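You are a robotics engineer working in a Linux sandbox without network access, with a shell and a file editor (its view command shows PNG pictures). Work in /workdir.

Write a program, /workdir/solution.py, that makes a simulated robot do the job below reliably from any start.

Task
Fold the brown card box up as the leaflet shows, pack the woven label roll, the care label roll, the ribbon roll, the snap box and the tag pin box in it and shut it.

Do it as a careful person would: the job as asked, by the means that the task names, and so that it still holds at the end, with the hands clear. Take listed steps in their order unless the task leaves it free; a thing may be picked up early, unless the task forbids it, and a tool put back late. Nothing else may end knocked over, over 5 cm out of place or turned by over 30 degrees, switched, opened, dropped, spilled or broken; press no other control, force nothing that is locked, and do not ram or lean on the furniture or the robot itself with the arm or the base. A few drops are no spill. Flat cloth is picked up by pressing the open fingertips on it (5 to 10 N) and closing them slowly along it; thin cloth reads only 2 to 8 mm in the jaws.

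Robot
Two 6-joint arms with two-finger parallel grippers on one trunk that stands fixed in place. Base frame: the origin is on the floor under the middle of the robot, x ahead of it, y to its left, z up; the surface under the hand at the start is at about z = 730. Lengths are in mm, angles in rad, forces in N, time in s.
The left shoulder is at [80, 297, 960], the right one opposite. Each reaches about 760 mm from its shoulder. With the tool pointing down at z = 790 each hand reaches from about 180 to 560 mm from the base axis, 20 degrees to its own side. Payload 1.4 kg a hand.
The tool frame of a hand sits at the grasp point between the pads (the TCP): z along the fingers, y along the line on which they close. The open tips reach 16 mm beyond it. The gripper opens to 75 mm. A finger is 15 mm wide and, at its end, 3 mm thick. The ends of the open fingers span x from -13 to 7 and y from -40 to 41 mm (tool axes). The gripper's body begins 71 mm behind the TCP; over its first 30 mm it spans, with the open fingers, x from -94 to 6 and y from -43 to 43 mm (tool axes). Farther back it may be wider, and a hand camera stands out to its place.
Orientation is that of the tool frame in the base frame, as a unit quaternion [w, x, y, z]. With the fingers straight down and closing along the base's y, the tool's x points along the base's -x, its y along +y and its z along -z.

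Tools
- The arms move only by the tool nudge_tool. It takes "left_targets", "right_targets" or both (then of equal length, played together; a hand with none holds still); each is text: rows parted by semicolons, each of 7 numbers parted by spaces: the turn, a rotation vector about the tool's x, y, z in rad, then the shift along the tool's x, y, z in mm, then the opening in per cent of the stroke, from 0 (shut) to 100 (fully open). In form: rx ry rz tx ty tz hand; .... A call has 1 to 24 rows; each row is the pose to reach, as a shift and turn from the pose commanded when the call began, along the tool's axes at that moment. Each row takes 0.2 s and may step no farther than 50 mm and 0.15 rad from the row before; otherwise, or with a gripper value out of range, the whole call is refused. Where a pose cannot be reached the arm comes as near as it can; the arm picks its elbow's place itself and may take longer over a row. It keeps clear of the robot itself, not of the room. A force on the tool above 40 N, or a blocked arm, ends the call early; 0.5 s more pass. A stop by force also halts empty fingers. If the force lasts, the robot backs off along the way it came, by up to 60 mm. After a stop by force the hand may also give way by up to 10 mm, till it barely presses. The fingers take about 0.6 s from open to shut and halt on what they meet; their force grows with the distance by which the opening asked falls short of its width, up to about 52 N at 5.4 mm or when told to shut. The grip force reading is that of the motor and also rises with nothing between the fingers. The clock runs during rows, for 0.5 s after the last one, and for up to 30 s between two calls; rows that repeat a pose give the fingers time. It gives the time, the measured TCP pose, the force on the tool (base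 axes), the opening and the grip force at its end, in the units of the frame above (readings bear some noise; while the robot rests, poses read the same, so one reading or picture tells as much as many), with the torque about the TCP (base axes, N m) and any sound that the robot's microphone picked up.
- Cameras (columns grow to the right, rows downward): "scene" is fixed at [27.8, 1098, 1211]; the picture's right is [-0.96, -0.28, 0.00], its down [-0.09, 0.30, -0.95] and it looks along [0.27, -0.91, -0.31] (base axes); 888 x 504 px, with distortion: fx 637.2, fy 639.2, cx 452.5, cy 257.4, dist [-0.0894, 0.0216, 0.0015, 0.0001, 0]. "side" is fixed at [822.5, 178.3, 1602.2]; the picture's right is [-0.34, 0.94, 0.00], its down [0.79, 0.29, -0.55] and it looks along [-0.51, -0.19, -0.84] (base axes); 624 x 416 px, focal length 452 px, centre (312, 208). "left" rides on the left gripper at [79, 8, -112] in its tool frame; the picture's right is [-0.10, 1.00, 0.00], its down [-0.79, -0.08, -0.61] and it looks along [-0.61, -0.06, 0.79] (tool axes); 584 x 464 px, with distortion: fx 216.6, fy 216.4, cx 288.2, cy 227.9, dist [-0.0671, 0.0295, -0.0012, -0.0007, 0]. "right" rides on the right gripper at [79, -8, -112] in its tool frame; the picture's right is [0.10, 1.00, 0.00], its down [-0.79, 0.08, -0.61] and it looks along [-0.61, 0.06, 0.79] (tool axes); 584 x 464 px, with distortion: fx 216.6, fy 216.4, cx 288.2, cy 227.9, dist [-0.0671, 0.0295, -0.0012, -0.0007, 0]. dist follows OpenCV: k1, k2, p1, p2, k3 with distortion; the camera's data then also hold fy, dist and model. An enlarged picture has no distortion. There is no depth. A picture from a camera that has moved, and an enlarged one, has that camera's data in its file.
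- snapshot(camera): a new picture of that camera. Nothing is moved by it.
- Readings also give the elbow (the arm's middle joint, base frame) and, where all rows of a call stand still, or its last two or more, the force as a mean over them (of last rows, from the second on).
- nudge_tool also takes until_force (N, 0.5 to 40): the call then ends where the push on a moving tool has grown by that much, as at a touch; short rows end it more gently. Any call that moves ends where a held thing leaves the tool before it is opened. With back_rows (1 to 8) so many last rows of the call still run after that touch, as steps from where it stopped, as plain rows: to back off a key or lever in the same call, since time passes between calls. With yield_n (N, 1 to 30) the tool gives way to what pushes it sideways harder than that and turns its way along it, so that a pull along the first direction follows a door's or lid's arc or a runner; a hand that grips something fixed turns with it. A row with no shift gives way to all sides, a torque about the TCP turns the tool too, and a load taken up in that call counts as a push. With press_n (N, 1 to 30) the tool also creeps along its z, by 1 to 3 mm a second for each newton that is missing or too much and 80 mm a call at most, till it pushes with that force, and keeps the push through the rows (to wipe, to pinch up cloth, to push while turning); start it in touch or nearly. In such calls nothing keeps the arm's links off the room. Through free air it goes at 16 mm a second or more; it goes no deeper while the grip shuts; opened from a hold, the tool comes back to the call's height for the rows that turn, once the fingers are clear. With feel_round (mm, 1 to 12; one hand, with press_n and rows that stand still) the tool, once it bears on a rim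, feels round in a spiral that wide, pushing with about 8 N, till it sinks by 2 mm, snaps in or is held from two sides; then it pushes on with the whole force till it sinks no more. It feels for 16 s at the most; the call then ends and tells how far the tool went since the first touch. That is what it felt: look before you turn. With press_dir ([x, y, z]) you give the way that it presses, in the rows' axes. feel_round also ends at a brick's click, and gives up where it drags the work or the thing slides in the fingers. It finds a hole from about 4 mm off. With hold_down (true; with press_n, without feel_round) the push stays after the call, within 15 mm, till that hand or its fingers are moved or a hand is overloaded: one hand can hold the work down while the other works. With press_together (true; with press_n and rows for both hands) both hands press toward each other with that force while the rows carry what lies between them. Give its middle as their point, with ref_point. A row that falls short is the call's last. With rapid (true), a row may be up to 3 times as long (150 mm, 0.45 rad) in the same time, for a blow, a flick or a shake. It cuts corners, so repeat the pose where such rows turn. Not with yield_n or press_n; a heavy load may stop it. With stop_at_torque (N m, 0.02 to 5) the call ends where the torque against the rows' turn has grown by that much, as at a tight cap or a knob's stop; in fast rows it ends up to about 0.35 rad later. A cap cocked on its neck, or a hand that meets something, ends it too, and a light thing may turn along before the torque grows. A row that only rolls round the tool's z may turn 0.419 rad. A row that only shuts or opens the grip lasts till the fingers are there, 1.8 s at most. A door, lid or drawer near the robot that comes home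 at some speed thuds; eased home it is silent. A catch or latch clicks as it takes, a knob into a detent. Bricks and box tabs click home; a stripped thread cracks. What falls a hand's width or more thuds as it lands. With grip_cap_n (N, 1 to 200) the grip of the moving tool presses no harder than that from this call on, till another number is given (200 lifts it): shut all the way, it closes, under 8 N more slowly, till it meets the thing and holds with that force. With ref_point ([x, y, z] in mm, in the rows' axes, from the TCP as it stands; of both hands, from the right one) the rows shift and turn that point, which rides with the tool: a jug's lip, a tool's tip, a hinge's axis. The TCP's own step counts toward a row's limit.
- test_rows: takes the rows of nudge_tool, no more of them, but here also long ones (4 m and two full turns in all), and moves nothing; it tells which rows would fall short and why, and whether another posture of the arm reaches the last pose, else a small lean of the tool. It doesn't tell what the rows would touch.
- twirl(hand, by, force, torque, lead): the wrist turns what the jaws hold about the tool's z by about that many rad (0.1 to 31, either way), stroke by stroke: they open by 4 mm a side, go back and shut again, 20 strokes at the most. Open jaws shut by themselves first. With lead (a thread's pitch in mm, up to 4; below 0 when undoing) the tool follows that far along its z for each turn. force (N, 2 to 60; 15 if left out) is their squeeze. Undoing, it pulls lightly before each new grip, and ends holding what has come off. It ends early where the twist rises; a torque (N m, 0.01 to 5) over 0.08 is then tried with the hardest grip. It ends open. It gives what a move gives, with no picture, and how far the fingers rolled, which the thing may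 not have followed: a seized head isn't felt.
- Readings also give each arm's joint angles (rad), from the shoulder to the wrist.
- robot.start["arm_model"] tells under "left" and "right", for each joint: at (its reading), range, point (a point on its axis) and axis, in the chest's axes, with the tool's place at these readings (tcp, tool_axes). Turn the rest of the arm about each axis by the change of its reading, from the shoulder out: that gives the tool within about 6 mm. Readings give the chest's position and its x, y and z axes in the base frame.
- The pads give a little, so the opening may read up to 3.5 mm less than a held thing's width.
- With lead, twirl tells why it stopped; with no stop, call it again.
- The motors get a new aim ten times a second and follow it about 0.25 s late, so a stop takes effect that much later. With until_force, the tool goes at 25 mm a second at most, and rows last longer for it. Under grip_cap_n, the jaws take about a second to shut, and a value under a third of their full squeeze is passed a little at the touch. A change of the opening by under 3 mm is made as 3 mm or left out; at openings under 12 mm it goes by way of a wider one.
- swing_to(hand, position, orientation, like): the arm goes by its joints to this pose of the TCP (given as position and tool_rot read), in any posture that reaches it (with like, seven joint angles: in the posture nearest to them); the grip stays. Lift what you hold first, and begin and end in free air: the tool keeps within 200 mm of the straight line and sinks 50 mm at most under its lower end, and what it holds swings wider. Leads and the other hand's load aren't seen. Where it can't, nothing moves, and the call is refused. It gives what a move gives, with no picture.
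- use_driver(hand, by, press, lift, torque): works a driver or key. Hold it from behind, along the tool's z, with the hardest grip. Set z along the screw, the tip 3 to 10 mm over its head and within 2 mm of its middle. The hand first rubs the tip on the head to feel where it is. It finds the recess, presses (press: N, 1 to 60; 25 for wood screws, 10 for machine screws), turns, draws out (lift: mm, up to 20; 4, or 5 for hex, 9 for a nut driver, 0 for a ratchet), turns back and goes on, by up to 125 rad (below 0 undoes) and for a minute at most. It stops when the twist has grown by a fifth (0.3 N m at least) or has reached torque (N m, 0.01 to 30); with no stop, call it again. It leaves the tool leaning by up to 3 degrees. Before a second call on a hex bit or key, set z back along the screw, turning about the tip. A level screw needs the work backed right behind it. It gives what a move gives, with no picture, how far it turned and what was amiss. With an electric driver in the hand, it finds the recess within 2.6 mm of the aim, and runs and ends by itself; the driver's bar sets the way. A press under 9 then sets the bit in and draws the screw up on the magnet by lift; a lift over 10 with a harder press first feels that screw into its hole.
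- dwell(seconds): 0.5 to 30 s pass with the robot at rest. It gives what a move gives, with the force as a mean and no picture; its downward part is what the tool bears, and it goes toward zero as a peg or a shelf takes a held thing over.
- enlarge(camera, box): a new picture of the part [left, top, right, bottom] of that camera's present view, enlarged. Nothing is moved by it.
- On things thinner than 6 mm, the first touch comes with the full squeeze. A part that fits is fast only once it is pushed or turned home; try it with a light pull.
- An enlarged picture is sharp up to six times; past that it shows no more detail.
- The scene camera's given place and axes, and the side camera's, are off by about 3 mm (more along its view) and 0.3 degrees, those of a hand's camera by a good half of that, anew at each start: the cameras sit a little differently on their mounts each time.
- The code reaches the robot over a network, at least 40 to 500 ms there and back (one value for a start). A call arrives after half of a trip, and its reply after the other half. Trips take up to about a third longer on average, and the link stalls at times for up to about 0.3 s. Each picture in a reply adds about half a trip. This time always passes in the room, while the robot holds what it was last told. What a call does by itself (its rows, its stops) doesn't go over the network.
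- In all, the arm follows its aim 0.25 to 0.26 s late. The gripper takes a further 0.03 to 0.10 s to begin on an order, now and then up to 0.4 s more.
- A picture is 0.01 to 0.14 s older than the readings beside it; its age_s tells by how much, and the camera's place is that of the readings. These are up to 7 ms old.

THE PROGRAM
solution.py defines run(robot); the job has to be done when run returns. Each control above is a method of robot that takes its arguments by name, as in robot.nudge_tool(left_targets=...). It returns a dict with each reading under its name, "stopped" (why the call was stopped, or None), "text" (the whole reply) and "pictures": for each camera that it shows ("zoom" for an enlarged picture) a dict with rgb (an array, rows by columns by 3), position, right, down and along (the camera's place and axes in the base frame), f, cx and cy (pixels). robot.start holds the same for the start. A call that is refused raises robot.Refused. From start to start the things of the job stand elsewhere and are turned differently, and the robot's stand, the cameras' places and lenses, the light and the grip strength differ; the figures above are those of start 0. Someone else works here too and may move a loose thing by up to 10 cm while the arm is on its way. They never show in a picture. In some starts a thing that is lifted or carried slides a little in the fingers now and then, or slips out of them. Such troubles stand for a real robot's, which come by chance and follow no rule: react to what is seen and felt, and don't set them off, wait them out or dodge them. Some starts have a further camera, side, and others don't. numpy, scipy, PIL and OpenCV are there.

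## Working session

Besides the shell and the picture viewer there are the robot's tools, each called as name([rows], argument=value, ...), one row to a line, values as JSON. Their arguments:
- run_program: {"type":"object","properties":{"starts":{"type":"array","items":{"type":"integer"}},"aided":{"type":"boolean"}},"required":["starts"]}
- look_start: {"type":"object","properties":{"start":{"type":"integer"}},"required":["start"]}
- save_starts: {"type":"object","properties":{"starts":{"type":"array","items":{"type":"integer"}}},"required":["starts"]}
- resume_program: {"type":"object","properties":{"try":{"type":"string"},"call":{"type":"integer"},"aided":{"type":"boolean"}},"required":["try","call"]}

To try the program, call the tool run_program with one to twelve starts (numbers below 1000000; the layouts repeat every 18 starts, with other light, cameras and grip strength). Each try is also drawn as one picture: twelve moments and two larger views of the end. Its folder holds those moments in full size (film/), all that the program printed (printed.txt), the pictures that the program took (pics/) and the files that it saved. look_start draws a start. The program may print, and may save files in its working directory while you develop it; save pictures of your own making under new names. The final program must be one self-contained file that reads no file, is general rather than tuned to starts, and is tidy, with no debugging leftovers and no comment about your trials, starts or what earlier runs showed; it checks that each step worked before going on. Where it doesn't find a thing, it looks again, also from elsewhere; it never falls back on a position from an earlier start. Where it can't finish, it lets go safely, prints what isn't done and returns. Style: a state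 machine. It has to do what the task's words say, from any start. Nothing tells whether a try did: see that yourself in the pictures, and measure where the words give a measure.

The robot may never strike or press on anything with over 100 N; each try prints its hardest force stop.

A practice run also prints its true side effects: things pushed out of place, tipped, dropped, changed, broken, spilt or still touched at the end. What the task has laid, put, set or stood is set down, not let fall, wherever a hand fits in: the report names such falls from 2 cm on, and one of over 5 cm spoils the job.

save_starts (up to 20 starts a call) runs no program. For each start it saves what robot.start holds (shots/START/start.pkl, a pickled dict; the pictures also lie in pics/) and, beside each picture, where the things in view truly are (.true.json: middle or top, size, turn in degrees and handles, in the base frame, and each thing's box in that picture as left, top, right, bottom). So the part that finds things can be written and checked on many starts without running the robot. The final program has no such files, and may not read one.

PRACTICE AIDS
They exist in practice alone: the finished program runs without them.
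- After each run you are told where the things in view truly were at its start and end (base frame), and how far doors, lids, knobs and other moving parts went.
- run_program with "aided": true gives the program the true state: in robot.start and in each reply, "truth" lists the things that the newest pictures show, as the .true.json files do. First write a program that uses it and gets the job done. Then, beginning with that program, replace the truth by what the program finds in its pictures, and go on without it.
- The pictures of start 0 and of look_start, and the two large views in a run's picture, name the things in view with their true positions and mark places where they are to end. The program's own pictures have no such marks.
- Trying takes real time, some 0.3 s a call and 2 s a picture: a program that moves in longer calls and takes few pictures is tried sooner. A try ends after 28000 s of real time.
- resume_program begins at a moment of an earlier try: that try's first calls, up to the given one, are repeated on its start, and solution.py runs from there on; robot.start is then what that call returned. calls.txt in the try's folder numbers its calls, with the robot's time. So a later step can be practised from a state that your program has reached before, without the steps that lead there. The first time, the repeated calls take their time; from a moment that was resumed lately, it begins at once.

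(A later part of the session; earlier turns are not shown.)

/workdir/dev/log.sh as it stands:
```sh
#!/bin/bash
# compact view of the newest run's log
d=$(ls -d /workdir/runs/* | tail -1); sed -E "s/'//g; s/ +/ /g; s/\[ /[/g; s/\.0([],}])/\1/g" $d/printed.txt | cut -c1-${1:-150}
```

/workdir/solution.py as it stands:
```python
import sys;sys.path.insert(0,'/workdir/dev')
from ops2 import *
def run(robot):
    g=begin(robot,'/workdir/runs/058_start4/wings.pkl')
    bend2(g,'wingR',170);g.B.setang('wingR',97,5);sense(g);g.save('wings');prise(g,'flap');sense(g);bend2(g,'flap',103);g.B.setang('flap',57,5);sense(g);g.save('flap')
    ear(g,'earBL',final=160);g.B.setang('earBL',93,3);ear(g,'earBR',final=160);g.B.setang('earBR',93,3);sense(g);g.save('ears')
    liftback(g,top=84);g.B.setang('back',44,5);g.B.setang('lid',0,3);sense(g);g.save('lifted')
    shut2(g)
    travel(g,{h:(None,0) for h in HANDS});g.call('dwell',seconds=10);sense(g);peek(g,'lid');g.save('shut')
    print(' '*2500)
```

```bash
cd /workdir; sed -n 260,449p dev/ops2.py; for n in 048 049 050; do echo "#### $n"; cat runs/${n}_start4/solution.py; done
```

```text
        p,n=lidpoint(b,l,rho);return spot(c,p[0]+gap,p[1],*(F*(n+[0,-.45*abs(n[0])])),np.interp(l,[20,50],[30,0]))
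    bs=np.linspace(b0,90,int((90-b0)/4)+2);rise=lambda c:[on(c,b,l0+8*min(1,(b-b0)/12),2.3*min(1,(b-b0+4)/(b0*.67+12))) for b in bs]
    last=88 if shut else l0+12;obst=standing(B,skip=['back','lid','flap','wingL','wingR']);work=[]
    for h in hands: work+=ranked(B,h,[(80*c[1]**2+abs(c[0])/10,[key(on(c,b0,l0,0,12),30),key(on(c,90,l0+8,3),30),key(on(c,90,(l0+last)/2,4),10),key(on(c,90,last,4),0)],c) for c in product((-40,-20,0,20,40),(-.3,0,.3),(1,-1))],obst)
    work.sort(key=lambda o:-o[0]);late=np.concatenate([standing(B,withang(B,back=91,lid=l)) for l in np.linspace(l0,last+5,4)])
    hs=holders(g,list(product((-35,0,35),(-40,-20,0))),late,[OTHER[h] for h in hands],H[:3,0]*2) if not shut else holders(g,[(x,-65) for x in(-50,-25,0,25,50)],late,[OTHER[h] for h in hands],H[:3,0]*3,z=46.5,sides=(.4,.6,.8))
    sc,w,o,gap=pair(work,hs);h,c,k,Th=w[2],w[3],o[2],o[3]
    print('pushlid',h,c,'score %.0f %.0f gap %.0f'%(w[4],o[4],gap),app(inv(B.box()),tip(Th)).round(),Th[:3,2].round(2))
    approach(g,h,on(c,b0,l0,0,14)[0],40,k,Th);look(g,[k]);H=hinge(g,'back')
    g.play({h:g.line(h,[on(c,b0,l0,0,14)],speed=70),k:g.line(k,hold(g,k,Th,H[:3,0]*(2+shut),12 if shut else PRESS),speed=80)},hold=1)
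    g.move(h,rise(c),speed=80);show(g,h,'up')
    if shut:
        for ls in((15,22,30,38,45),(50,55,60),(65,70),(75,80),(85,90)):
            g.move(h,[on(c,90,l,3.6) for l in ls],speed=60);show(g,h,'lid%d'%ls[-1])
            if ls[-1]==60: g.move(k,[(g.aim(k),[0,0,-2]),backed(g.aim(k),50)])
        T=g.aim(h);g.move(h,[(T,at(T,tip(T),-10*UP))],hold=3);show(g,h,'pressed');peek(g,'pressed',cam='scene');g.move(h,[T,raised(T,60)],speed=50);show(g,h,'free')
    else:
        g.move(h,[on(c,90,last,3.2)],hold=3);show(g,h,'held')
        p=lidpoint(50,l0,135)[0];g.move(h,[on(c,70,l0,1),on(c,50,l0,0,10),spot(c,p[0]+15,p[1]+45)],speed=100);g.move(k,unhold(g,k))
def wallgrip(g,c,r=30): return face(hinge(g,'front'),90,r,*c,off=3.3)
def shutlid(g,hands=HANDS,rho=100):
    B=g.B;H=hinge(g,'back');A=B.ang();b0,l0=A['back'],A['lid'];l1=l0+.7*(15+l0*.67)
    def spot(c,x,z,fx=0,fz=0,w=30):
        s,lat,sx=c;T=inframe(H,[x,s,z+6*abs(lat)],[-np.interp(x,[-40,20],[.45,.1]),lat,-1],[-1,0,0],w,-sx);return (T,at(T,app(H,[x,s,z]),H[:3,:3]@[fx,0,fz]),w/.75)
    def on(c,b,l,F,gap=0):
        if b+l<90: p,n=lidpoint(b,l,123);return spot(c,p[0]+gap,p[1]-20,*(F*unit(n*[1,.5]))*(1+.8*n[1]))
        p,n=lidpoint(b,l,rho);return spot(c,p[0]+gap,p[1],*(F*(n+[0,-.45*abs(n[0])])),np.interp(l,[35,60],[30,0]))
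    bs=np.linspace(b0,90,int((90-b0)/4)+2);rise=lambda c:[on(c,b,l0+(l1-l0)*u,2.4*u) for b in bs for u in[min(1,(b-b0+4)/(b0*.67+15))]]
    obst=standing(B,skip=['back','lid','flap','wingL','wingR']);work=[]
    for h in hands: work+=ranked(B,h,[(80*c[1]**2+abs(c[0])/20,[key(on(c,90,88,4),0),key(on(c,b0,l0,0,12),30),key(on(c,90,l1,3),30),key(on(c,90,37,4),30)],c) for c in product((-60,-30,0,30,60),(-.3,0,.3),(1,-1))],obst,1)
    work.sort(key=lambda o:-o[0]);late=np.concatenate([standing(B,withang(B,back=91,lid=l),skip=['front','top','inner']) for l in (l0,30)])
    hs={k:ranked(B,k,[(10*abs(c[1]),[(wallgrip(g,c),7),(wallgrip(g,c),30),(backed(wallgrip(g,c),50),30)],c) for c in product((-70,-55,-40,40,55,70),(-1.2,-.9,-.6,-.3,0,.3,.6,.9,1.2),(1,-1))],late) for k in HANDS}
    sc,w,o,gap=pair(work,hs);h,c,k,ck=w[2],w[3],o[2],o[3]
    print('shutlid',h,c,ck,'score %.0f %.0f gap %.0f'%(w[4],o[4],gap))
    travel(g,{h:(raised(on(c,b0,l0,0,14)[0],55),40),k:(backed(wallgrip(g,ck),55),40)});look(g,[k]);H=hinge(g,'back');Tk=wallgrip(g,ck)
    g.play({h:g.line(h,[on(c,b0,l0,0,14)],speed=70),k:g.line(k,[Tk],speed=80)},hold=1)
    g.move(k,[(Tk,None,0)]*4+[(Tk,[0,0,-5],0)]*2,grip_cap_n=40);show(g,k,'gripped')
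    R=rise(c)
    for i in range(0,len(R),6): g.move(h,R[i:i+6],speed=80);show(g,h,'up%d'%bs[i:i+6][-1])
    g.c=(h,c,k,ck);g.save('up')
    for ls in((l1,37),(41,45),(50,55),(60,65),(70,75),(80,85),(88,90)):
        g.move(h,[on(c,90,l,3.6) for l in ls],speed=60);show(g,h,'lid%d'%ls[-1])
        if ls[-1]==37: T=backed(Tk,40);T[:3,3]-=70*H[:3,0];g.move(k,[(Tk,None,0)]+[(Tk,None,35)]*2+[backed(Tk,40),T])
    T=g.aim(h);g.move(h,[(T,at(T,tip(T),-10*UP))],hold=3);show(g,h,'pressed');peek(g,'pressed');g.move(h,[T,raised(T,60)],speed=50);show(g,h,'free')
def liftback(g,hands=HANDS,top=62,edge=250):
    B=g.B
    def grip(c,b,gr=0):
        name,s,tilt,sx=c;l=min(b*.55,4);Hw=hinge(g,name,withang(B,back=b,lid=l));Hb=hinge(g,'back');p=app(Hw,[0,0,24])+s*(Hb[:3,:3]@[np.cos(np.radians(b+l)),0,np.sin(np.radians(b+l))])
        t=np.radians(tilt+(b+l)*.36);z=Hb[:3,:3]@[np.sin(t),0,-np.cos(t)];y=sx*Hb[:3,1];T=T_(np.stack([np.cross(y,z),y,z],1),p)
        a=np.radians(b+l-15);F=Hb[:3,:3]@[-np.sin(a),0,np.cos(a)]*4.2*min(1,b/12)
        return (T,at(T,p,F),gr)
    work=[]
    for name in('wingL','wingR'):
        obst=standing(B,skip=[name]);late=standing(B,withang(B,back=top,lid=8),skip=[name])
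        for h in hands: work+=ranked(B,h,[(abs(c[2])/5,[key(grip(c,0),30),key(grip(c,top),30),(raised(grip(c,0)[0],50),30)],c) for c in product([name],(0,),(-15,0,10),(1,-1)) if rate(B,h,[key(grip(c,top),30)],late)[0]>0],obst)
    work.sort(key=lambda o:-o[0]);obst=standing(B)
    sc,w,o,gap=pair(work,holders(g,[p for p in product((-55,-30,0,30,55),(-25,5)) if app(B.box(),[*p,0])[0]>edge+15],obst,[OTHER[h] for h in hands]));h,c,k,Th=w[2],w[3],o[2],o[3]
    print('liftback',h,c,'score %.0f %.0f gap %.0f'%(w[4],o[4],gap),app(inv(B.box()),tip(Th)).round(),Th[:3,2].round(2))
    approach(g,h,grip(c,0)[0],45,k,Th);look(g,[h])
    g.play({h:g.line(h,[grip(c,0,45)],speed=70),k:g.line(k,hold(g,k,Th),speed=80)},hold=1)
    g.move(h,[grip(c,0)]*4,grip_cap_n=18);show(g,h,'gripped')
    for bs in np.array_split(np.linspace(4,top,15),3): g.move(h,[grip(c,b) for b in bs],speed=80,hold=1);show(g,h,'b%d'%bs[-1])
    T=grip(c,.6*(top-10))[0];g.move(h,[grip(c,top*.75),(T,None,0)]+[(T,None,45)]*3+[backed(T,45)],speed=80);g.move(k,unhold(g,k))
def shutlid(g,hands=HANDS,rho=100):
    B=g.B;H=hinge(g,'back');A=B.ang();b0,l0=A['back'],A['lid'];l1=l0+.7*(15+l0*.67)
    def spot(c,x,z,fx=0,fz=0):
        s,lat,sx=c;T=inframe(H,[x+3,s,z+6*abs(lat)],[-np.interp(x,[-90,-40,20],[.1,.45,.35]),lat,-1],[-1,0,0],0,-sx);return (T,at(T,app(H,[x,s,z]),H[:3,:3]@[fx,0,fz]),0)
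    def on(c,b,l,F,gap=0):
        p,n=lidpoint(b,l,123)
        if b+l<75: return spot(c,p[0]+gap-4,p[1]-27,*(F*unit(n*[1,.5]))*(1+.8*n[1]))
        p,n=lidpoint(b,l,rho);return spot(c,p[0]+gap,p[1],*(F*(n+[0,-.45*abs(n[0])*np.clip((b+l-100)/20,0,1)])))
    bs=np.linspace(b0,90,int((90-b0)/4)+2);rise=lambda c:[on(c,b,l0+(l1-l0)*u,2.6*u) for b in bs for u in[min(1,(b-b0+6)/(b0*.67+15))]]
    obst=standing(B,skip=['back','lid','flap','wingL','wingR']);work=[]
    for h in hands: work+=ranked(B,h,[(80*c[1]**2+abs(c[0])/20,[key(on(c,90,88,4),0),key(on(c,b0,l0,0,12),0),key(on(c,90,l1,3),0),key(on(c,90,37,4),0)],c) for c in product((-60,-30,0,30,60),(-.3,0,.3),(1,-1))],obst,1)
    work.sort(key=lambda o:-o[0]);late=np.concatenate([standing(B,withang(B,back=91,lid=l),skip=['front','top','inner']) for l in (l0,30)])
    hs={k:ranked(B,k,[(10*abs(c[1]),[(wallgrip(g,c),7),(wallgrip(g,c),30),(backed(wallgrip(g,c),50),30)],c) for c in product((-70,-55,-40,40,55,70),(-1.2,-.9,-.6,-.3,0,.3,.6,.9,1.2),(1,-1))],late) for k in HANDS}
    sc,w,o,gap=pair(work,hs);h,c,k,ck=w[2],w[3],o[2],o[3]
    print('shutlid',h,c,ck,'score %.0f %.0f gap %.0f'%(w[4],o[4],gap))
    travel(g,{h:(raised(on(c,b0,l0,0,25)[0],70),0),k:(backed(wallgrip(g,ck),55),40)});look(g,[k,h]);H=hinge(g,'back');Tk=wallgrip(g,ck)
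    g.play({h:g.line(h,[on(c,b0,l0,0,20),on(c,b0,l0,0,4)],speed=70),k:g.line(k,[Tk],speed=80)},hold=1)
    g.move(k,[(Tk,None,0)]*4+[(Tk,[0,0,-5],0)]*2,grip_cap_n=40);show(g,k,'gripped')
    R=rise(c)
    for i in range(0,len(R),4): g.move(h,R[i:i+4],speed=80);show(g,h,'up%d'%bs[i:i+4][-1])
    g.c=(h,c,k,ck);g.save('up')
    for ls in((l1,(l1+37)/2,37),(41,45),(50,55),(60,65),(70,75),(80,85),(88,90)):
        g.move(h,[on(c,90,l,3.6) for l in ls],speed=60);show(g,h,'lid%d'%ls[-1])
        if ls[-1]==37: T=backed(Tk,40);T[:3,3]-=70*H[:3,0];g.move(k,[(Tk,None,0)]+[(Tk,None,35)]*2+[backed(Tk,40),T]);g.save('free')
    T=g.aim(h);g.move(h,[(T,at(T,tip(T),-10*UP))],hold=3);show(g,h,'pressed');peek(g,'pressed');g.move(h,[T,raised(T,40),raised(T,130)],speed=50);show(g,h,'free')
def braced(g,h,way,k,Th,share=.7,F=PRESS,**kw):
    hold_=kw.pop('hold',0);p=g.line(h,way,**kw);q=g.B.motor(k,Th)
    return g.play({h:p,k:[(q,at(Th,tip(Th),-share*f[:3]*[1,1,0]-F*UP),g.grip[k]) for _,f,_ in p]},hold_)
def bend2(g,name,final,hands=HANDS,edge=250):
    B=g.B;H=hinge(g,name);L,length=CREASE[name][:2];M=1.9*length;r=L-12;a0=max(10,B.ang()[name]);w=75 if a0<40 else 50
    def spot(c,x,z,f=0,fz=0):
        s,lat,sx=c;return inframe(H,[x,s,z+6*abs(lat)],[-.12,lat,-1],[-1,0,0],w,-sx),app(H,[x,s,z]),H[:3,:3]@[-f,0,fz],w/.75
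    push=lambda *a:loaded(*spot(*a))
    def arc(c,a):
        m=M*(1 if a0<25 else np.clip((a-a0+15)/(a0*.67+25),.1,1));co,si=np.cos(np.radians(a)),np.sin(np.radians(a))
        if a<90: return spot(c,L*co+1.5*si,min(L*si-8,r),m/L*np.interp(a,[10,50,90],[1.2,.95,.8]),.38*m/L*co)
        return spot(c,r*co+1.5*si,r*si-1.5*co,max(0,m/r*np.sin(np.radians(a+8))-2.2),m/r*np.cos(np.radians(a+8))-np.interp(a,[140,165],[0,11]))
    x0=max(0,L*np.cos(np.radians(a0)))+9;z0=max(0,min(r,L*np.sin(np.radians(a0))-12))
    obst=standing(B,skip=[name]);work=[]
    for h in hands:
        work+=ranked(B,h,[(80*c[1]**2+abs(c[0])/8,[key(push(c,x0,z0,M/L),w),key(loaded(*arc(c,100)),w),key(loaded(*arc(c,final)),w),(push(c,10,85)[0],w)],c) for c in product(stations(name,H,B),(-.3,-.15,0,.15,.3),(1,-1))],obst)
    work.sort(key=lambda o:-o[0])
    spots=[app(inv(B.box())@H,[-x,y,0])[:2] for x in(95,135) for y in(-48,48)] if name!='flap' else [(x,y) for x in(-30,0,30) for y in (125,140)]
    sc,wk,o,gap=pair(work,holders(g,[p for p in spots if app(B.box(),[*p,0])[0]>edge+15],obst,[OTHER[h] for h in hands],H[:3,0]*M/L*.7));h,c,k,Th=wk[2],wk[3],o[2],o[3]
    print('bend',name,h,c,'score %.0f %.0f gap %.0f'%(wk[4],o[4],gap),app(inv(B.box()),tip(Th)).round(),Th[:3,2].round(2))
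    approach(g,h,push(c,x0,z0)[0],w/.75,k,Th,up=60);look(g,[h]);H=hinge(g,name)
    g.play({h:g.line(h,[push(c,x0,z0+8),push(c,x0,z0,0,-float(z0==0))],speed=70),k:g.line(k,hold(g,k,Th),speed=80)},hold=1)
    braced(g,h,[push(c,x0-9,z0,M/L*1.15)]*int(a0<40)+[loaded(*arc(c,a)) for a in np.arange(min(80,a0+5),86,5)],k,Th,speed=30);show(g,h,'85')
    for part in np.array_split(np.arange(92,final+1,6),2 if final<140 else 4):
        braced(g,h,[loaded(*arc(c,a)) for a in part],k,Th,speed=30,hold=4*(part[-1]>final-6));show(g,h,'a%d'%part[-1])
    T,p=spot(c,*(app(inv(H),arc(c,final)[1])[::2]))[:2]
    braced(g,h,[T,push(c,-r*.6,r),push(c,0,L+8),push(c,10,L+14),push(c,10,85)][2*(final<140):],k,Th,speed=80);g.move(k,unhold(g,k))
def shut2(g,hands=HANDS):
    B=g.B;H=hinge(g,'back');A=B.ang();b0,l0,a0=A['back'],A['lid'],A['flap'];l1=l0+.7*(15+l0*.67)
    def spot(c,x,z,fx=0,fz=0,w=0,t=.35):
        s,lat,sx=c;z3=unit([-t,lat,-1]);T=inframe(H,[x+3,s,z+6*abs(lat)],z3,[1,0,0],w,sx);return (T,at(T,app(H,[x,s,z]),H[:3,:3]@[fx,0,fz]),w/.75)
    def on(c,b,l,M,gap=0,more=(0,0)):
        p,n=lidpoint(b,l,123)
        if b+l<75: return spot(c,p[0]+gap-4,p[1]-27,*(M/123*unit(n*[1,.5]))*(1+.8*n[1]))
        u=np.clip((b+l-100)/27,0,1);rho=100-30*u;p,n=lidpoint(b,l,rho);F=M/rho*(n+[0,-.45*abs(n[0])*u])
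        return spot(c,p[0]+gap,p[1],F[0]*(1-.4*u)+more[0],F[1]+more[1],75*u,.35+.23*u)
    def flap(c,l,a,gap=0,load=1):
        s,lat,sx=c;t=np.radians(90+l+a);d=np.array([np.cos(t),np.sin(t)]);n=np.array([-d[1],d[0]]);p=lidpoint(90,l,123,0)[0]+27*d-(1.5+gap)*n
        F=n*max(0,220*(a-a0+15)/(a0*.67+25)/27-1)*load*(gap==0);p[1]=max(p[1],49)
        T=inframe(H,[p[0]-3,s,p[1]+6*abs(lat)],[.45,lat,-1],[1,0,0],0,sx);return (T,at(T,app(H,[p[0],s,p[1]]),H[:3,:3]@[F[0],0,F[1]]),0)
    bs=np.linspace(b0,90,int((90-b0)/4)+2);rise=lambda c:[on(c,b,l0+(l1-l0)*u,300*u) for b in bs for u in[min(1,(b-b0+6)/(b0*.67+15))]]
    obst=standing(B,skip=['back','lid','flap','wingL','wingR']);work=[]
    for h in hands: work+=ranked(B,h,[(80*c[1]**2+abs(c[0])/20,[key(on(c,90,88,370,0,(0,-12)),75),key(on(c,b0,l0,0,12),0),key(on(c,90,l1,300),0),key(on(c,90,37,370),75)],c) for c in product((-60,-30,0,30,60),(-.3,0,.3),(1,-1))],obst,1)
    work.sort(key=lambda o:-o[0]);late=np.concatenate([standing(B,withang(B,back=91,lid=l),skip=['front','top','inner']) for l in (30,50)])
    def presser(f,z=46.5): s,lat,sx=f;return inframe(H,[-129.5,s,z+6*abs(lat)],[.55,lat,-1],[1,0,0],0,sx)
    hs={k:ranked(B,k,[(80*f[1]**2+abs(f[0])/20,[(T,0,at(T,tip(T),5*H[:3,0]-20*UP)),key(flap(f,66,a0,14),0),key(flap(f,66,106),0),key(flap(f,75,104),0)],f) for f in product((-40,-20,0,20,40),(-.3,0,.3),(1,-1)) for T in[presser(f)]],late) for k in HANDS}
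    sc,w,o,gap=pair(work,hs);h,c,k,cf=w[2],w[3],o[2],o[3]
    print('shutlid',h,c,cf,'score %.0f %.0f gap %.0f'%(w[4],o[4],gap))
    travel(g,{h:(raised(on(c,b0,l0,0,25)[0],70),0),k:(presser(cf,100),0)});look(g,[k,h]);H=hinge(g,'back');Tk=presser(cf)
    g.play({h:g.line(h,[on(c,b0,l0,0,20),on(c,b0,l0,0,4)],speed=70),k:g.line(k,hold(g,k,Tk,F=20),speed=60)},hold=1);show(g,k,'pressing')
    braced(g,h,rise(c),k,Tk,1.8,20,speed=80);show(g,h,'up')
    braced(g,h,[on(c,90,l,340) for l in np.linspace(l1,30,6)],k,Tk,1.2,20,speed=60);show(g,h,'lid30')
    braced(g,h,[on(c,90,l,350) for l in range(34,51,4)],k,Tk,1,15,speed=60);show(g,h,'lid50')
    g.move(k,[(Tk,[0,0,-2]),presser(cf,54),flap(cf,66,a0,30)],speed=80)
    g.move(h,[on(c,90,l,350) for l in range(54,67,4)],speed=60);t=show(g,h,'lid66');sync(g,t);look(g,[k]);H=hinge(g,'back');g.c=(h,c,k,cf);g.save('lid66')
    g.move(k,[flap(cf,66,a0,14),flap(cf,66,a0,3)],speed=60);show(g,k,'near')
    def both(ls,As,down=0,load=1):
        F=[flap(cf,l,a,0,load) for l,a in zip(ls,As)]
        g.play({k:g.line(k,F,speed=60),h:g.line(h,[on(c,90,l,300,0,(-.8*(H[:3,0]@f[1][:3]),-down)) for l,f in zip(ls,F)],speed=60)},hold=1);show(g,k,'l%d a%d'%(ls[-1],As[-1]));print('      h',padtip(g,h,1).round(),padtip(g,h,-1).round(),g.r[h+'_contact_force'])
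    both([66]*4,np.linspace(a0,88,4));both([66]*3,[94,100,106]);both([69,72,75],[105,104,104],3);both([78,81,84],[102,100,100],7);both([86,88],[95,92],10,.3)
    g.play({k:g.line(k,[flap(cf,75,90,15),raised(flap(cf,75,90,40)[0],40)],speed=80),h:g.line(h,[on(c,90,91,370,0,(0,-13))],speed=60)},hold=4);show(g,h,'pressed')
    T=g.aim(h);T[:3,3]+=4*H[:3,0];g.move(h,[T,backed(T,20),backed(T,90)],speed=50);show(g,h,'free')
def stiffness(g,h,p):
    _,P,A=chain(h,g.q(h));J=np.cross(A,p-P).T;return np.linalg.inv(J/STIFF@J.T/1000)
def swing(g,h,k,Th,H,path,angle,a0,final,step=20,extra=(0,0),most=6,tol=4,tag='',share=.7,F=PRESS):
    """path(a) -> pose, contact point, force, grip; the next target follows the angle that was reached"""
    x=np.array(extra,float);a=goal=a0
    def axes(a): a=np.radians(max(a,75));return H[:3,:3]@np.array([[-np.sin(a),np.cos(a)],[0,0],[np.cos(a),np.sin(a)]])
    def row(a): T,p,f,gr=path(a);return loaded(T,p,f+axes(a)@x,gr)
    for i in range(int((final-a0)/step)+7):
        new=min(final,max(a+step,goal-5));way=[row(v) for v in np.linspace(max(min(goal,new),a),new,4)[1:]];goal=new
        braced(g,h,way,k,Th,share,F,speed=60);T,p,f,gr=path(goal);m=app(g.pose(h)@inv(T),p);a=angle(app(inv(H),m))
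        E=axes((a+goal)/2);e=E.T@(p-m);dx=np.linalg.solve(E.T@np.linalg.inv(stiffness(g,h,m))@E,e)
        show(g,h,'%s goal %d a %d e%s x%s'%(tag,goal,a,e.round(),x))
        if a>final-tol: break
        x=np.clip(x+dx*[1,.5*(a>35)],[-6,-2.5],[most,2.5])
    return a,x
def bend2(g,name,final,hands=HANDS,edge=250):
    B=g.B;H=hinge(g,name);L,length=CREASE[name][:2];M=190;r=L-11;a0=max(10,B.ang()[name]);w=75 if a0<40 else 50
    def spot(c,x,z,f=0,fz=0):
        s,lat,sx=c;return inframe(H,[x,s,z+6*abs(lat)],[-.12,lat,-1],[-1,0,0],w,-sx),app(H,[x,s,z]),H[:3,:3]@[-f,0,fz],w/.75
    push=lambda *a:loaded(*spot(*a))
    def arc(c,a):
        m=M*(1 if a0<25 else np.clip((a-a0+15)/(a0*.67+25),.1,1));co,si=np.cos(np.radians(a)),np.sin(np.radians(a))
        if a<90: return spot(c,L*co+1.5*si,min(L*si-9,r),m/L*np.interp(a,[10,50,90],[1.25,1,.85]),.3*m/L*co)
        return spot(c,r*co+1.5*si,r*si-1.5*co,max(0,m/L*.85*np.sin(np.radians(a+8))),m/r*co)
    def angle(p): return np.degrees(np.arccos(min(1,(p[0]-1.2)/L)) if p[0]>1.2 else np.arctan2(max(p[2],1),p[0])+1.5/r)
    x0=max(0,L*np.cos(np.radians(a0)))+9;z0=max(0,min(r,L*np.sin(np.radians(a0))-12));flat=lambda c,p:push(c,np.clip(p,-r-2,-r+6),5,0,-20)
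    obst=standing(B,skip=[name]);work=[]
    for h in hands:
        work+=ranked(B,h,[(80*c[1]**2+abs(c[0])/8,[key(push(c,x0,z0,7),w),key(loaded(*arc(c,100)),w),(push(c,10,85)[0],w)]+[key(flat(c,-r),w)]*(final>140),c) for c in product(stations(name,H,B),(-.3,-.15,0,.15,.3),(1,-1))],obst)
    work.sort(key=lambda o:-o[0])
    spots=[app(inv(B.box())@H,[-x,y,0])[:2] for x in(95,135) for y in(-48,48)] if name!='flap' else [(x,y) for x in(-30,0,30) for y in (125,140)]
    sc,wk,o,gap=pair(work,holders(g,[p for p in spots if app(B.box(),[*p,0])[0]>edge+15],obst,[OTHER[h] for h in hands],H[:3,0]*M/L*.7));h,c,k,Th=wk[2],wk[3],o[2],o[3]
    print('bend',name,h,c,'score %.0f %.0f gap %.0f'%(wk[4],o[4],gap),app(inv(B.box()),tip(Th)).round(),Th[:3,2].round(2))
    approach(g,h,push(c,x0,z0)[0],w/.75,k,Th,up=60);look(g,[h]);H=hinge(g,name)
    g.play({h:g.line(h,[push(c,x0,z0+8),push(c,x0,z0,0,-float(z0==0))],speed=70),k:g.line(k,hold(g,k,Th),speed=80)},hold=1)
    if a0<25: braced(g,h,[push(c,x0-9,z0,M/L*1.25)]+[loaded(*arc(c,a)) for a in(15,20,25,30)],k,Th,speed=30)
    a,x=swing(g,h,k,Th,H,lambda a:arc(c,a),angle,max(a0,25),min(final,145),tol=8 if final>140 else 4)
    if final>140: braced(g,h,[loaded(*arc(c,152)),flat(c,-r)],k,Th,speed=30,hold=5);show(g,h,'flat');back=[push(c,-r,6),push(c,-r*.6,r)]
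    else: braced(g,h,[(g.aim(h),g.push[h])],k,Th,hold=3);back=[]
    braced(g,h,back+[push(c,0,r if final<140 else L+8),push(c,30,L+5),push(c,30,85)],k,Th,speed=80);g.move(k,unhold(g,k))
#### 048
import sys;sys.path.insert(0,'/workdir/dev')
from ops2 import *
def run(robot):
    g=begin(robot,'/workdir/runs/047_start4/front.pkl')
    B=g.B;H=hinge(g,'front');A=B.ang();f0,t0,i0=A['front'],A['top'],A['inner'];hands=HANDS
    def spot(c,x,z,fx=0,fz=0,w=50,tilt=0):
        s,lat,sx=c;return inframe(H,[x,s,z+6*abs(lat)],[-tilt,lat,-1],[1,0,0],w,sx),app(H,[x,s,z]),H[:3,:3]@[fx,0,fz],w/.75
    push=lambda *a,**k:loaded(*spot(*a,**k))
    def on(c,f,t,i,F,w=50):
        p,n=chainpoint(f,t,i,32,2);d=n if f+t+i<180 else unit(n+[0,-1.])
        return spot(c,p[0]+2*max(0,-n[0]),p[1],*(F*d),w,np.interp(f+t+i,[60,100,130,175,220],[0,.25,.25,0,-.08]))
    e=chainpoint(f0,t0,i0,47,2)[0];z0=chainpoint(f0,t0,i0,30)[0][1];x0=max(e[0],45*np.cos(np.radians(f0)))+12;t1=max(t0+10,15)
    h,c,k,Th=frontplan(g,lambda c:[key(push(c,x0,z0),50),key(loaded(*on(c,91,max(t1,30),8,9.5)),50),key(loaded(*on(c,91,90,40,14,36)),36),(push(c,x0,z0+45)[0],50)],list(product((-15,0,15),(-.3,-.15,0,.15,.3),(1,-1))),hands,3,spots=(20,38))
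    approach(g,h,push(c,x0,z0)[0],50/.75,k,Th,45);look(g,[h]);H=hinge(g,'front')
    g.play({h:g.line(h,[push(c,x0,z0)],speed=70),k:g.line(k,hold(g,k,Th,H[:3,0]*3),speed=80)},hold=1)
    g.move(h,[loaded(*on(c,f,t0+(t1-t0)*u,i0+6*u,4.8*min(1,.3+u))) for u in np.linspace(0,1,9) for f in[f0+u*(91-f0)]],speed=60);show(g,h,'up')
    ts=np.linspace(t1,90,7)
    g.move(h,[loaded(*on(c,91,t,i0+8,8)) for t in ts],speed=40);show(g,h,'over')
    g.move(h,[loaded(*on(c,91,92,30,8,42))],speed=30,hold=1,grip_cap_n=25);show(g,h,'down');g.c=(h,c,k,Th);g.save('down')
    for i in (40,50,58,65,71,77,82,86,90,94,98):
        x,z=chainpoint(91,90,min(i,90),32,2)[0];g.move(h,[push(c,x,z,0,-6,-x+2.5-(i-90)*.5*(i>90),-.08)],speed=30,hold=2);show(g,h,'in%d'%i)
    g.save('in')
    for F in (10,15,20): g.move(h,[push(c,x,z,0,-F,6,-.08)],hold=2);show(g,h,'F%d'%F)
    g.move(h,[push(c,-22,z,0,0,38)]*4+[push(c,-22,95,0,0,38)],speed=80);g.move(k,unhold(g,k));sense(g)
    print(' '*1500)
#### 049
import sys;sys.path.insert(0,'/workdir/dev')
from ops2 import *
def run(robot):
    g=begin(robot,'/workdir/runs/048_start4/down.pkl')
    B=g.B;H=hinge(g,'front');h,c,k,Th=g.c
    def spot(c,x,z,fx=0,fz=0,w=50,tilt=0):
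        s,lat,sx=c;return inframe(H,[x,s,z+6*abs(lat)],[-tilt,lat,-1],[1,0,0],w,sx),app(H,[x,s,z]),H[:3,:3]@[fx,0,fz],w/.75
    push=lambda *a,**k:loaded(*spot(*a,**k))
    for w in (32,26,22,18,15,12,9,6):
        x=2.5-w;z=np.interp(w,[9,18,32],[14,17,24]);g.move(h,[push(c,x,z,0,-7,w,-.08)],speed=30,hold=2);show(g,h,'in%d'%w)
    g.save('in')
    for F in (12,17,22): g.move(h,[push(c,-7,z-3,0,-F,9,-.08)[:2]+(8,)],hold=2);show(g,h,'F%d'%F)
    g.move(h,[push(c,-22,z,0,0,38)]*4+[push(c,-22,95,0,0,38)],speed=80);g.move(k,unhold(g,k));sense(g)
    print(' '*2500)
#### 050
import sys;sys.path.insert(0,'/workdir/dev')
from ops2 import *
def run(robot):
    g=begin(robot,'/workdir/runs/049_start4/in.pkl')
    B=g.B;H=hinge(g,'front');h,c,k,Th=g.c
    def spot(c,x,z,fx=0,fz=0,w=50,tilt=0):
        s,lat,sx=c;return inframe(H,[x,s,z+6*abs(lat)],[-tilt,lat,-1],[1,0,0],w,sx),app(H,[x,s,z]),H[:3,:3]@[fx,0,fz],w/.75
    push=lambda *a,**k:loaded(*spot(*a,**k));z=14
    g.move(h,[push(c,-7,z,0,-15,9,-.08)[:2]+(8,)],hold=2);show(g,h,'F15')
    for cap in (15,11,8): g.move(h,[push(c,-7,z,0,-15,9,-.08)[:2]+(8,)],hold=3,grip_cap_n=cap);show(g,h,'cap%d'%cap)
    g.move(h,[push(c,-7,z,0,0,9,-.08)[:2]+(8,)],hold=1)
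    g.move(h,[push(c,-18,z,0,0,30)]*4+[push(c,-18,70,0,0,30)],speed=80);show(g,h,'open')
    T=lambda z:lean(B,h,app(H,[-3.3,0,z]),0,0,0)
    g.move(h,[(T(70),None,0)],speed=80,hold=2);g.move(h,[T(49)],speed=60,hold=1);show(g,h,'above')
    for F in (5,10,15,20): g.move(h,[(T(47),at(T(47),tip(T(47)),-F*UP))],hold=2);show(g,h,'press%d'%F)
    g.move(h,[T(47),T(100)],speed=80);g.move(k,unhold(g,k));sense(g);travel(g,{h:(None,0) for h in HANDS});peek(g,'front');g.save('rolled')
    print(' '*2500)
```

```bash
cd /workdir; sed -i 's/top=84/top=70/; s/setang(.back.,44,5)/setang("back",36,5)/' solution.py; python3 dev/dry.py 4
```

```text
bend wingR right (np.float64(26.0), -0.15, -1) score 25 18 gap 40 [-42. 125.   2.] [ 0.1 -0.5 -0.9]
prise flap right (0, 0, -1) score 25
bend flap right (25, 0, -1) score 25 25 gap 21 [ 30. 125.   2.] [ 0.1 -0.5 -0.9]
earBL right [-0.8 -0.3 -0.5] [ 0.3  0.4 -0.8] 0 0.57 score 4 25 25 gap 21 [40.  0.  2.] [ 0.1 -0.5 -0.9]
earBR right [-0.8  0.5  0.3] [-0.1  0.4 -0.9] 0 0.42 score 10 25 24 gap 32 [-40.  -0.   2.] [ 0.2 -0.1 -1. ]
liftback right ('wingR', 0, -15, -1) score 25 -4 gap 27 [-55.   5.   2.] [-0.3 -0.3 -0.9]
shutlid right (0, 0.3, -1) (40, 0, -1) score 25 -9 gap 83
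dry ok
```

resume_program(try="058_start4", call=348, aided=true)

```text
start 4: the program crashed; ended at 685 s after 97 calls; force stops 0; side effects: trims box right dust is still touched; trims box left side is still touched; picture: runs/059_start4/film.png
truly, at the start (base frame, mm): brown card box middle [379.0, 28.0, 731.0], turned 177.0 degrees; woven label roll middle [491.0, -284.0, 739.0], turned 12.0 degrees; brown card box inside top [379.0, 26.0, 733.0], turned 177.0 degrees; care label roll middle [602.0, -163.0, 740.0], turned -83.0 degrees; ribbon roll middle [576.0, 24.0, 738.0], turned -171.0 degrees; snap box middle [693.0, 242.0, 740.0], turned 122.0 degrees; tag pin box middle [600.0, 123.0, 740.0], turned -125.0 degrees; brown card box wall top middle [384.0, 143.0, 731.0], turned to -0.0 degrees (shut 90.0, open 0.0); brown card box inner wall middle [386.0, 168.0, 731.0], turned to 0.0 degrees (shut 90.0, open 0.0); brown card box front wall middle [383.0, 117.0, 731.0], turned to -0.0 degrees (shut 90.0, open 0.0); brown card box right front ear middle [264.0, 125.0, 731.0], turned to -0.0 degrees (shut 90.0, open 0.0); brown card box left front ear middle [502.0, 114.0, 731.0], turned to -0.0 degrees (shut 90.0, open 0.0); brown card box right side middle [260.0, 33.0, 731.0], turned to 0.0 degrees (shut 90.0, open 0.0); brown card box left side middle [498.0, 22.0, 731.0], turned to 0.0 degrees (shut 90.0, open 0.0); brown card box back wall middle [375.0, -62.0, 731.0], turned to -0.0 degrees (shut 90.0, open 0.0); brown card box right back ear middle [256.0, -56.0, 731.0], turned to 0.0 degrees (shut 90.0, open 0.0)
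truly, at the end (base frame, mm): brown card box middle [384.0, 34.0, 765.0], turned 170.0 degrees; woven label roll middle [491.0, -286.0, 739.0], turned 12.0 degrees; brown card box inside top [384.0, 33.0, 766.0], turned 170.0 degrees; care label roll middle [602.0, -163.0, 740.0], turned -83.0 degrees; ribbon roll middle [582.0, 23.0, 738.0], turned -172.0 degrees; snap box middle [693.0, 242.0, 740.0], turned 122.0 degrees; tag pin box middle [600.0, 123.0, 740.0], turned -125.0 degrees; brown card box right lid wing middle [281.0, -111.0, 845.0], turned to 64.9 degrees (shut 90.0, open 0.0); brown card box left side middle [481.0, 17.0, 752.0], turned to 88.7 degrees (shut 90.0, open 0.0); brown card box left back ear middle [447.0, -39.0, 761.0], turned to 95.5 degrees (shut 90.0, open 0.0); brown card box inner wall middle [402.0, 92.0, 787.0], turned to 92.8 degrees (shut 90.0, open 0.0); brown card box wall top middle [411.0, 94.0, 807.0], turned to 86.2 degrees (shut 90.0, open 0.0); brown card box front wall middle [403.0, 99.0, 786.0], turned to 89.3 degrees (shut 90.0, open 0.0); brown card box lid middle [366.0, -131.0, 796.0], turned to 21.1 degrees (shut 90.0, open 0.0); brown card box right back ear middle [315.0, -16.0, 811.0], turned to 94.1 degrees (shut 90.0, open 0.0); brown card box back wall middle [369.0, -53.0, 767.0], turned to 6.5 degrees (shut 90.0, open 0.0)
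truly, parts that move: brown card box wall top turns from 90 (shut) to 0 (open) degrees: -0 at the start, -0 to 86.3 on the way, 86.2 at the end; brown card box inner wall turns from 90 (shut) to 0 (open) degrees: 0 at the start, 0 to 92.8 on the way, 92.8 at the end; brown card box front wall turns from 90 (shut) to 0 (open) degrees: -0 at the start, -0 to 89.4 on the way, 89.3 at the end; brown card box right front ear turns from 90 (shut) to 0 (open) degrees: -0 at the start, -0 to 89.6 on the way, 89.6 at the end; brown card box left front ear turns from 90 (shut) to 0 (open) degrees: -0 at the start, -0 to -0 on the way, -0 at the end; brown card box right side turns from 90 (shut) to 0 (open) degrees: 0 at the start, 0 to 89.8 on the way, 89.6 at the end; brown card box left side turns from 90 (shut) to 0 (open) degrees: 0 at the start, 0 to 89.9 on the way, 88.7 at the end; brown card box back wall turns from 90 (shut) to 0 (open) degrees: -0 at the start, -0.3 to 6.5 on the way, 6.5 at the end
 0.9] {'box': [365.0, 12.0, 731.0, -176.0, 0], 'earBR': 165.7} [81.7 29.9  9.5] [81.7 29.9  9.5] [2.6, 1.2, -1.9] 0.0 0.1
 => {'box': [365, 12, 731, -176, 0], 'earBR': 94, 'top': 86, 'sideL': 90, 'inner': 93, 'earBL': 96, 'front': 89, 'wingR': 96, 'sideR': 90}
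SAVED ears call 434
liftback right ('wingR', 0, -15, -1) score 25 -3 gap 28 [-55.   5.   2.] [-0.3 -0.3 -0.9]
look 0.93 197 box err [-0.8  1.7] 0.4 {}
gripped {'box': [365.0, 11.0, 733.0, -175.0, 1], 'wingR': 88.7, 'sideL': 88.8, 'lid': -0.1, 'flap': 75.8, 'earBR': 94.1} [ 91.3 170.5   6.1] [ 93.7 170.5   6.1] [0.1, -1.3, 2.6] 2.4 17.7
b22 {'box': [369.0, 15.0, 750.0, -178.0, 11], 'wingR': 77.8, 'lid': 8.3, 'back': 3.8} [ 88.9 160.1  56. ] [ 91.6 160.1  56. ] [0.6, -4.0, -0.4] 2.7 18.3
b46 {'box': [379.0, 28.0, 762.0, 174.0, 18], 'wingR': 68.8, 'lid': 15.2, 'back': 6.5} [ 91.6 131.   87.7] [ 94.3 131.   87.6] [-1.0, -6.2, 2.5] 2.7 18.2
   ! 445 ['right hand out of reach, approached as far as the arm can: row 3 (row 3: the arm would meet the other arm; short by 5.0 mm and 0.017 rad)']
Traceback (most recent call last):
  File "solution.py", line 7, in run
    liftback(g,top=70);g.B.setang("back",36,5);g.B.setang('lid',0,3);sense(g);g.save('lifted')
    ~~~~~~~~^^^^^^^^^^
  File "/workdir/dev/ops2.py", line 321, in liftback
    for bs in np.array_split(np.linspace(4,top,15),3): g.move(h,[grip(c,b) for b in bs],speed=80,hold=1);show(g,h,'b%d'%bs[-1])
                                                       ~~~~~~^^^^^^^^^^^^^^^^^^^^^^^^^^^^^^^^^^^^^^^^^^^
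  File "/workdir/dev/core.py", line 182, in move
    def move(s,h,way,speed=150,turn=.6,hold=0,**kw): return s.play({h:s.line(h,way,speed,turn)},hold,**kw)
                                                            ~~~~~~^^^^^^^^^^^^^^^^^^^^^^^^^^^^^^^^^^^^^^^^
  File "/workdir/dev/core.py", line 168, in play
    return s.send(poses,grips,**kw)
           ~~~~~~^^^^^^^^^^^^^^^^^^
  File "/workdir/dev/core.py", line 149, in send
    if r['stopped'] or any('out of reach' in k for k in r): raise Short(str(odd))
                                                            ^^^^^^^^^^^^^^^^^^^^^
core.Short: ['right hand out of reach, approached as far as the arm can: row 3 (row 3: the arm would meet the other arm; short by 5.0 mm and 0.017 rad)']
```

```bash
cd /workdir; dev/log.sh 170 | head -70
```

```text
bend wingR right (np.float64(26.0), -0.15, -1) score 25 18 gap 40 [-42. 125. 2.] [0.1 -0.5 -0.9]
look 0.98 123 box err [-1.2 -1.6] -0.7 {}
 goal 45 a 60 e[-8. 0.] x[0. 0.] {box: [366, 10, 732, -177, 0], wingR: 53.3, wingL: 99.8, sideL: 89.8} [111.4 198.9 19.4] [37.2 200.2 29.8] [-5.4, -0.8, -1.9] 75.0 0.5
 goal 80 a 86 e[-4. 0.] x[-0.9 -0.3] {wingR: 81.6} [95.9 198.9 26.3] [21.5 200.1 35.8] [-6.3, 0.2, 1.5] 75.0 0.2
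 goal 106 a 88 e[8. 2.] x[-1.3 -0.2] {wingR: 84.6} [94.6 199.2 24.9] [19.9 199.9 31.8] [-5.2, 0.3, 2.9] 75.0 0.1
 goal 108 a 91 e[7. 2.] x[-0.4 -0.3] {wingR: 86.1} [93.2 199.7 24.8] [18.5 200.4 31.2] [-5.8, 0.7, 2.6] 75.0 0.1
 goal 111 a 95 e[7. 2.] x[0.4 -0.4] {wingR: 88.7} [91.7 200. 24.9] [17. 201.1 31.4] [-5.8, -0.1, 3.5] 75.0 0.2
 goal 115 a 101 e[6. 2.] x[1.4 -0.6] {wingR: 95.4} [89.1 200.1 24.3] [14.5 201.2 31.1] [-5.5, -0.8, 4.9] 75.0 0.4
 goal 121 a 125 e[-2. 1.] x[2.3 -0.8] {wingR: 119.4} [79.3 200.1 21.7] [4.8 201.4 30.3] [-6.3, 0.5, 3.5] 75.0 0.1
 goal 145 a 151 e[-3. 0.] x[1.3 -0.4] {wingR: 148.5} [71.2 200.2 13.9] [-3.3 201.3 23.2] [-3.8, 0.9, 5.5] 75.0 0.0
flat {wingR: 172} [68.9 200.8 2.9] [-5.3 201.7 11.5] [-1.5, 2.6, 16] 74.7 0.1
 => {box: [366, 10, 732, -177, 0], earBL: 76, wingR: 96, wingL: 100, earBR: 80, sideL: 90, top: 86}
SAVED wings call 375
prise flap right (0, 0, -1) score 25
look 0.99 162 box err [-1. -1.9] -0.4 {}
pivot w60.0 {box: [367, 5, 732, -177, 0], flap: 17.4, wingR: 96.2} [2.9 269.5 6.3] [2.8 211.8 -1.3] [-0.7, -5.4, 20.8] 58.2 16.5
 => {box: [366, 11, 732, -177, 0], flap: 2, wingL: 100, wingR: 96, earBL: 76, earBR: 80, sideL: 90}
bend flap right (25, 0, -1) score 25 25 gap 21 [30. 125. 2.] [0.1 -0.5 -0.9]
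look 1.00 151 box err [-0.9 -1.5] -0.6 {}
 goal 45 a 37 e[4. 2.] x[0. 0.] {box: [367, 10, 732, -177, 0], flap: 10.6, lid: 3.3, sideL: 89.8} [-23.3 265.1 13.3] [-23.7 190.8 23.1] [0, -7.5, -2.3] 75.0 0.1
 goal 57 a 41 e[7. -2.] x[1.1 0.6] {flap: 12.7, lid: 5.6} [-23.5 263.3 20.9] [-23.7 188.8 29.8] [1, -10.5, -3.1] 75.0 0.6
 goal 61 a 48 e[6. -5.] x[2.4 0.4] {box: [366, 11, 732, -176, 0], flap: 15.3, lid: 6.7} [-25.3 260.3 25.7] [-25.4 185.8 34.3] [0.9, -11.1, -2.2] 75.0 0.3
 goal 68 a 51 e[8. -5.] x[3.2 -0.6] {box: [365, 12, 732, -176, 0], flap: 16.5} [-26.2 258.8 26.3] [-26.1 184.3 34.4] [0.2, -13.4, -1.2] 75.0 0.3
 goal 71 a 76 e[-5. -5.] x[4.6 -1.4] {box: [364, 12, 732, -176, 0], flap: 97, lid: 0.3} [-27.1 244.3 30.5] [-26.4 169.9 39.8] [-0.6, -8, 1.9] 75.0 0.4
 goal 96 a 145 e[-25. -13.] x[3.1 -2.5] {flap: 137.2} [-25.1 204.5 23.1] [-24.6 131.4 40. ] [-2.3, -3.7, 2.7] 75.0 0.0
 => {box: [364, 12, 732, -176, 0], flap: 76, earBR: 80, wingR: 96, wingL: 100, earBL: 76, sideR: 90, sideL: 90}
SAVED flap call 407
earBL right [-0.8 -0.4 -0.5] [0.3 0.4 -0.8] 0 0.57 score 4 25 25 gap 19 [40. 0. 2.] [0.1 -0.5 -0.9]
look 0.99 147 box err [-1.4 1. ] 0.3 {}
0.0 e[-2. -7. -2.] F[-0.2 0.5 0.8] {box: [364, 12, 731, -176, 0], earBL: 111.3, earFR: 89.6, inner: 92.8, front: 89.4, top: 86.3} [-57.4 55.2 13.3] [-57.4 55.2 13.3] [-2.
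1.0 e[-8. 6. -3.] F[0.8 0.7 -0.2] {earBL: 169.5} [-77.3 35.7 13.8] [-77.3 35.7 13.8] [-2.7, -2.9, 1.6] 0.0 0.2
1.1 e[-7. 3. -2.] F[0.2 1.3 -0.4] {earBL: 168.2} [-76.2 33.1 12.9] [-76.2 33.1 12.9] [-3.1, -3.8, 0.8] 0.0 0.2
earBR right [-0.8 0.5 0.3] [-0.1 0.4 -0.9] 0 0.41 score 10 25 25 gap 35 [-40. 0. 2.] [0.2 -0.1 -1. ]
look 0.93 241 box err [0.6 -0. ] -0.2 {}
0.0 e[-3. -5. -1.] F[-0.5 0.4 0.7] {earBR: 104.2, earBL: 95.5} [52. 57.2 12.9] [52. 57.2 12.9] [-1.1, -1.8, 0.6] 0.0 0.1
1.0 e[10. 5. 2.] F[-0.9 -0.4 0.7] {earBR: 171.8} [85.4 31.3 9. ] [85.4 31.3 9. ] [3.9, 0.5, -2.4] 0.0 0.0
1.1 e[6. 3. 2.] F[-0.3 -0.3 0.9] {box: [365, 12, 731, -176, 0], earBR: 165.7} [81.7 29.9 9.5] [81.7 29.9 9.5] [2.6, 1.2, -1.9] 0.0 0.1
 => {box: [365, 12, 731, -176, 0], earBR: 94, top: 86, sideL: 90, inner: 93, earBL: 96, front: 89, wingR: 96, sideR: 90}
SAVED ears call 434
liftback right (wingR, 0, -15, -1) score 25 -3 gap 28 [-55. 5. 2.] [-0.3 -0.3 -0.9]
look 0.93 197 box err [-0.8 1.7] 0.4 {}
gripped {box: [365, 11, 733, -175, 1], wingR: 88.7, sideL: 88.8, lid: -0.1, flap: 75.8, earBR: 94.1} [91.3 170.5 6.1] [93.7 170.5 6.1] [0.1, -1.3, 2.6] 2.4 17.7
b22 {box: [369, 15, 750, -178, 11], wingR: 77.8, lid: 8.3, back: 3.8} [88.9 160.1 56. ] [91.6 160.1 56. ] [0.6, -4, -0.4] 2.7 18.3
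b46 {box: [379, 28, 762, 174, 18], wingR: 68.8, lid: 15.2, back: 6.5} [91.6 131. 87.7] [94.3 131. 87.6] [-1, -6.2, 2.5] 2.7 18.2
 ! 445 [right hand out of reach, approached as far as the arm can: row 3 (row 3: the arm would meet the other arm; short by 5.0 mm and 0.017 rad)]
Traceback (most recent call last):
 File "solution.py", line 7, in run
 liftback(g,top=70);g.B.setang("back",36,5);g.B.setang(lid,0,3);sense(g);g.save(lifted)
 ~~~~~~~~^^^^^^^^^^
 File "/workdir/dev/ops2.py", line 321, in liftback
 for bs in np.array_split(np.linspace(4,top,15),3): g.move(h,[grip(c,b) for b in bs],speed=80,hold=1);show(g,h,b%d%bs[-1])
 ~~~~~~^^^^^^^^^^^^^^^^^^^^^^^^^^^^^^^^^^^^^^^^^^^
 File "/workdir/dev/core.py", line 182, in move
 def move(s,h,way,speed=150,turn=.6,hold=0,**kw): return s.play({h:s.line(h,way,speed,turn)},hold,**kw)
 ~~~~~~^^^^^^^^^^^^^^^^^^^^^^^^^^^^^^^^^^^^^^^^
 File "/workdir/dev/core.py", line 168, in play
 return s.send(poses,grips,**kw)
 ~~~~~~^^^^^^^^^^^^^^^^^^
 File "/workdir/dev/core.py", line 149, in send
 if r[stopped] or any(out of reach in k for k in r): raise Short(str(odd))
 ^^^^^^^^^^^^^^^^^^^^^
core.Short: [right hand out of reach, approached as far as the arm can: row 3 (row 3: the arm would meet the other arm; short by 5.0 mm and 0.017 rad)]
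```

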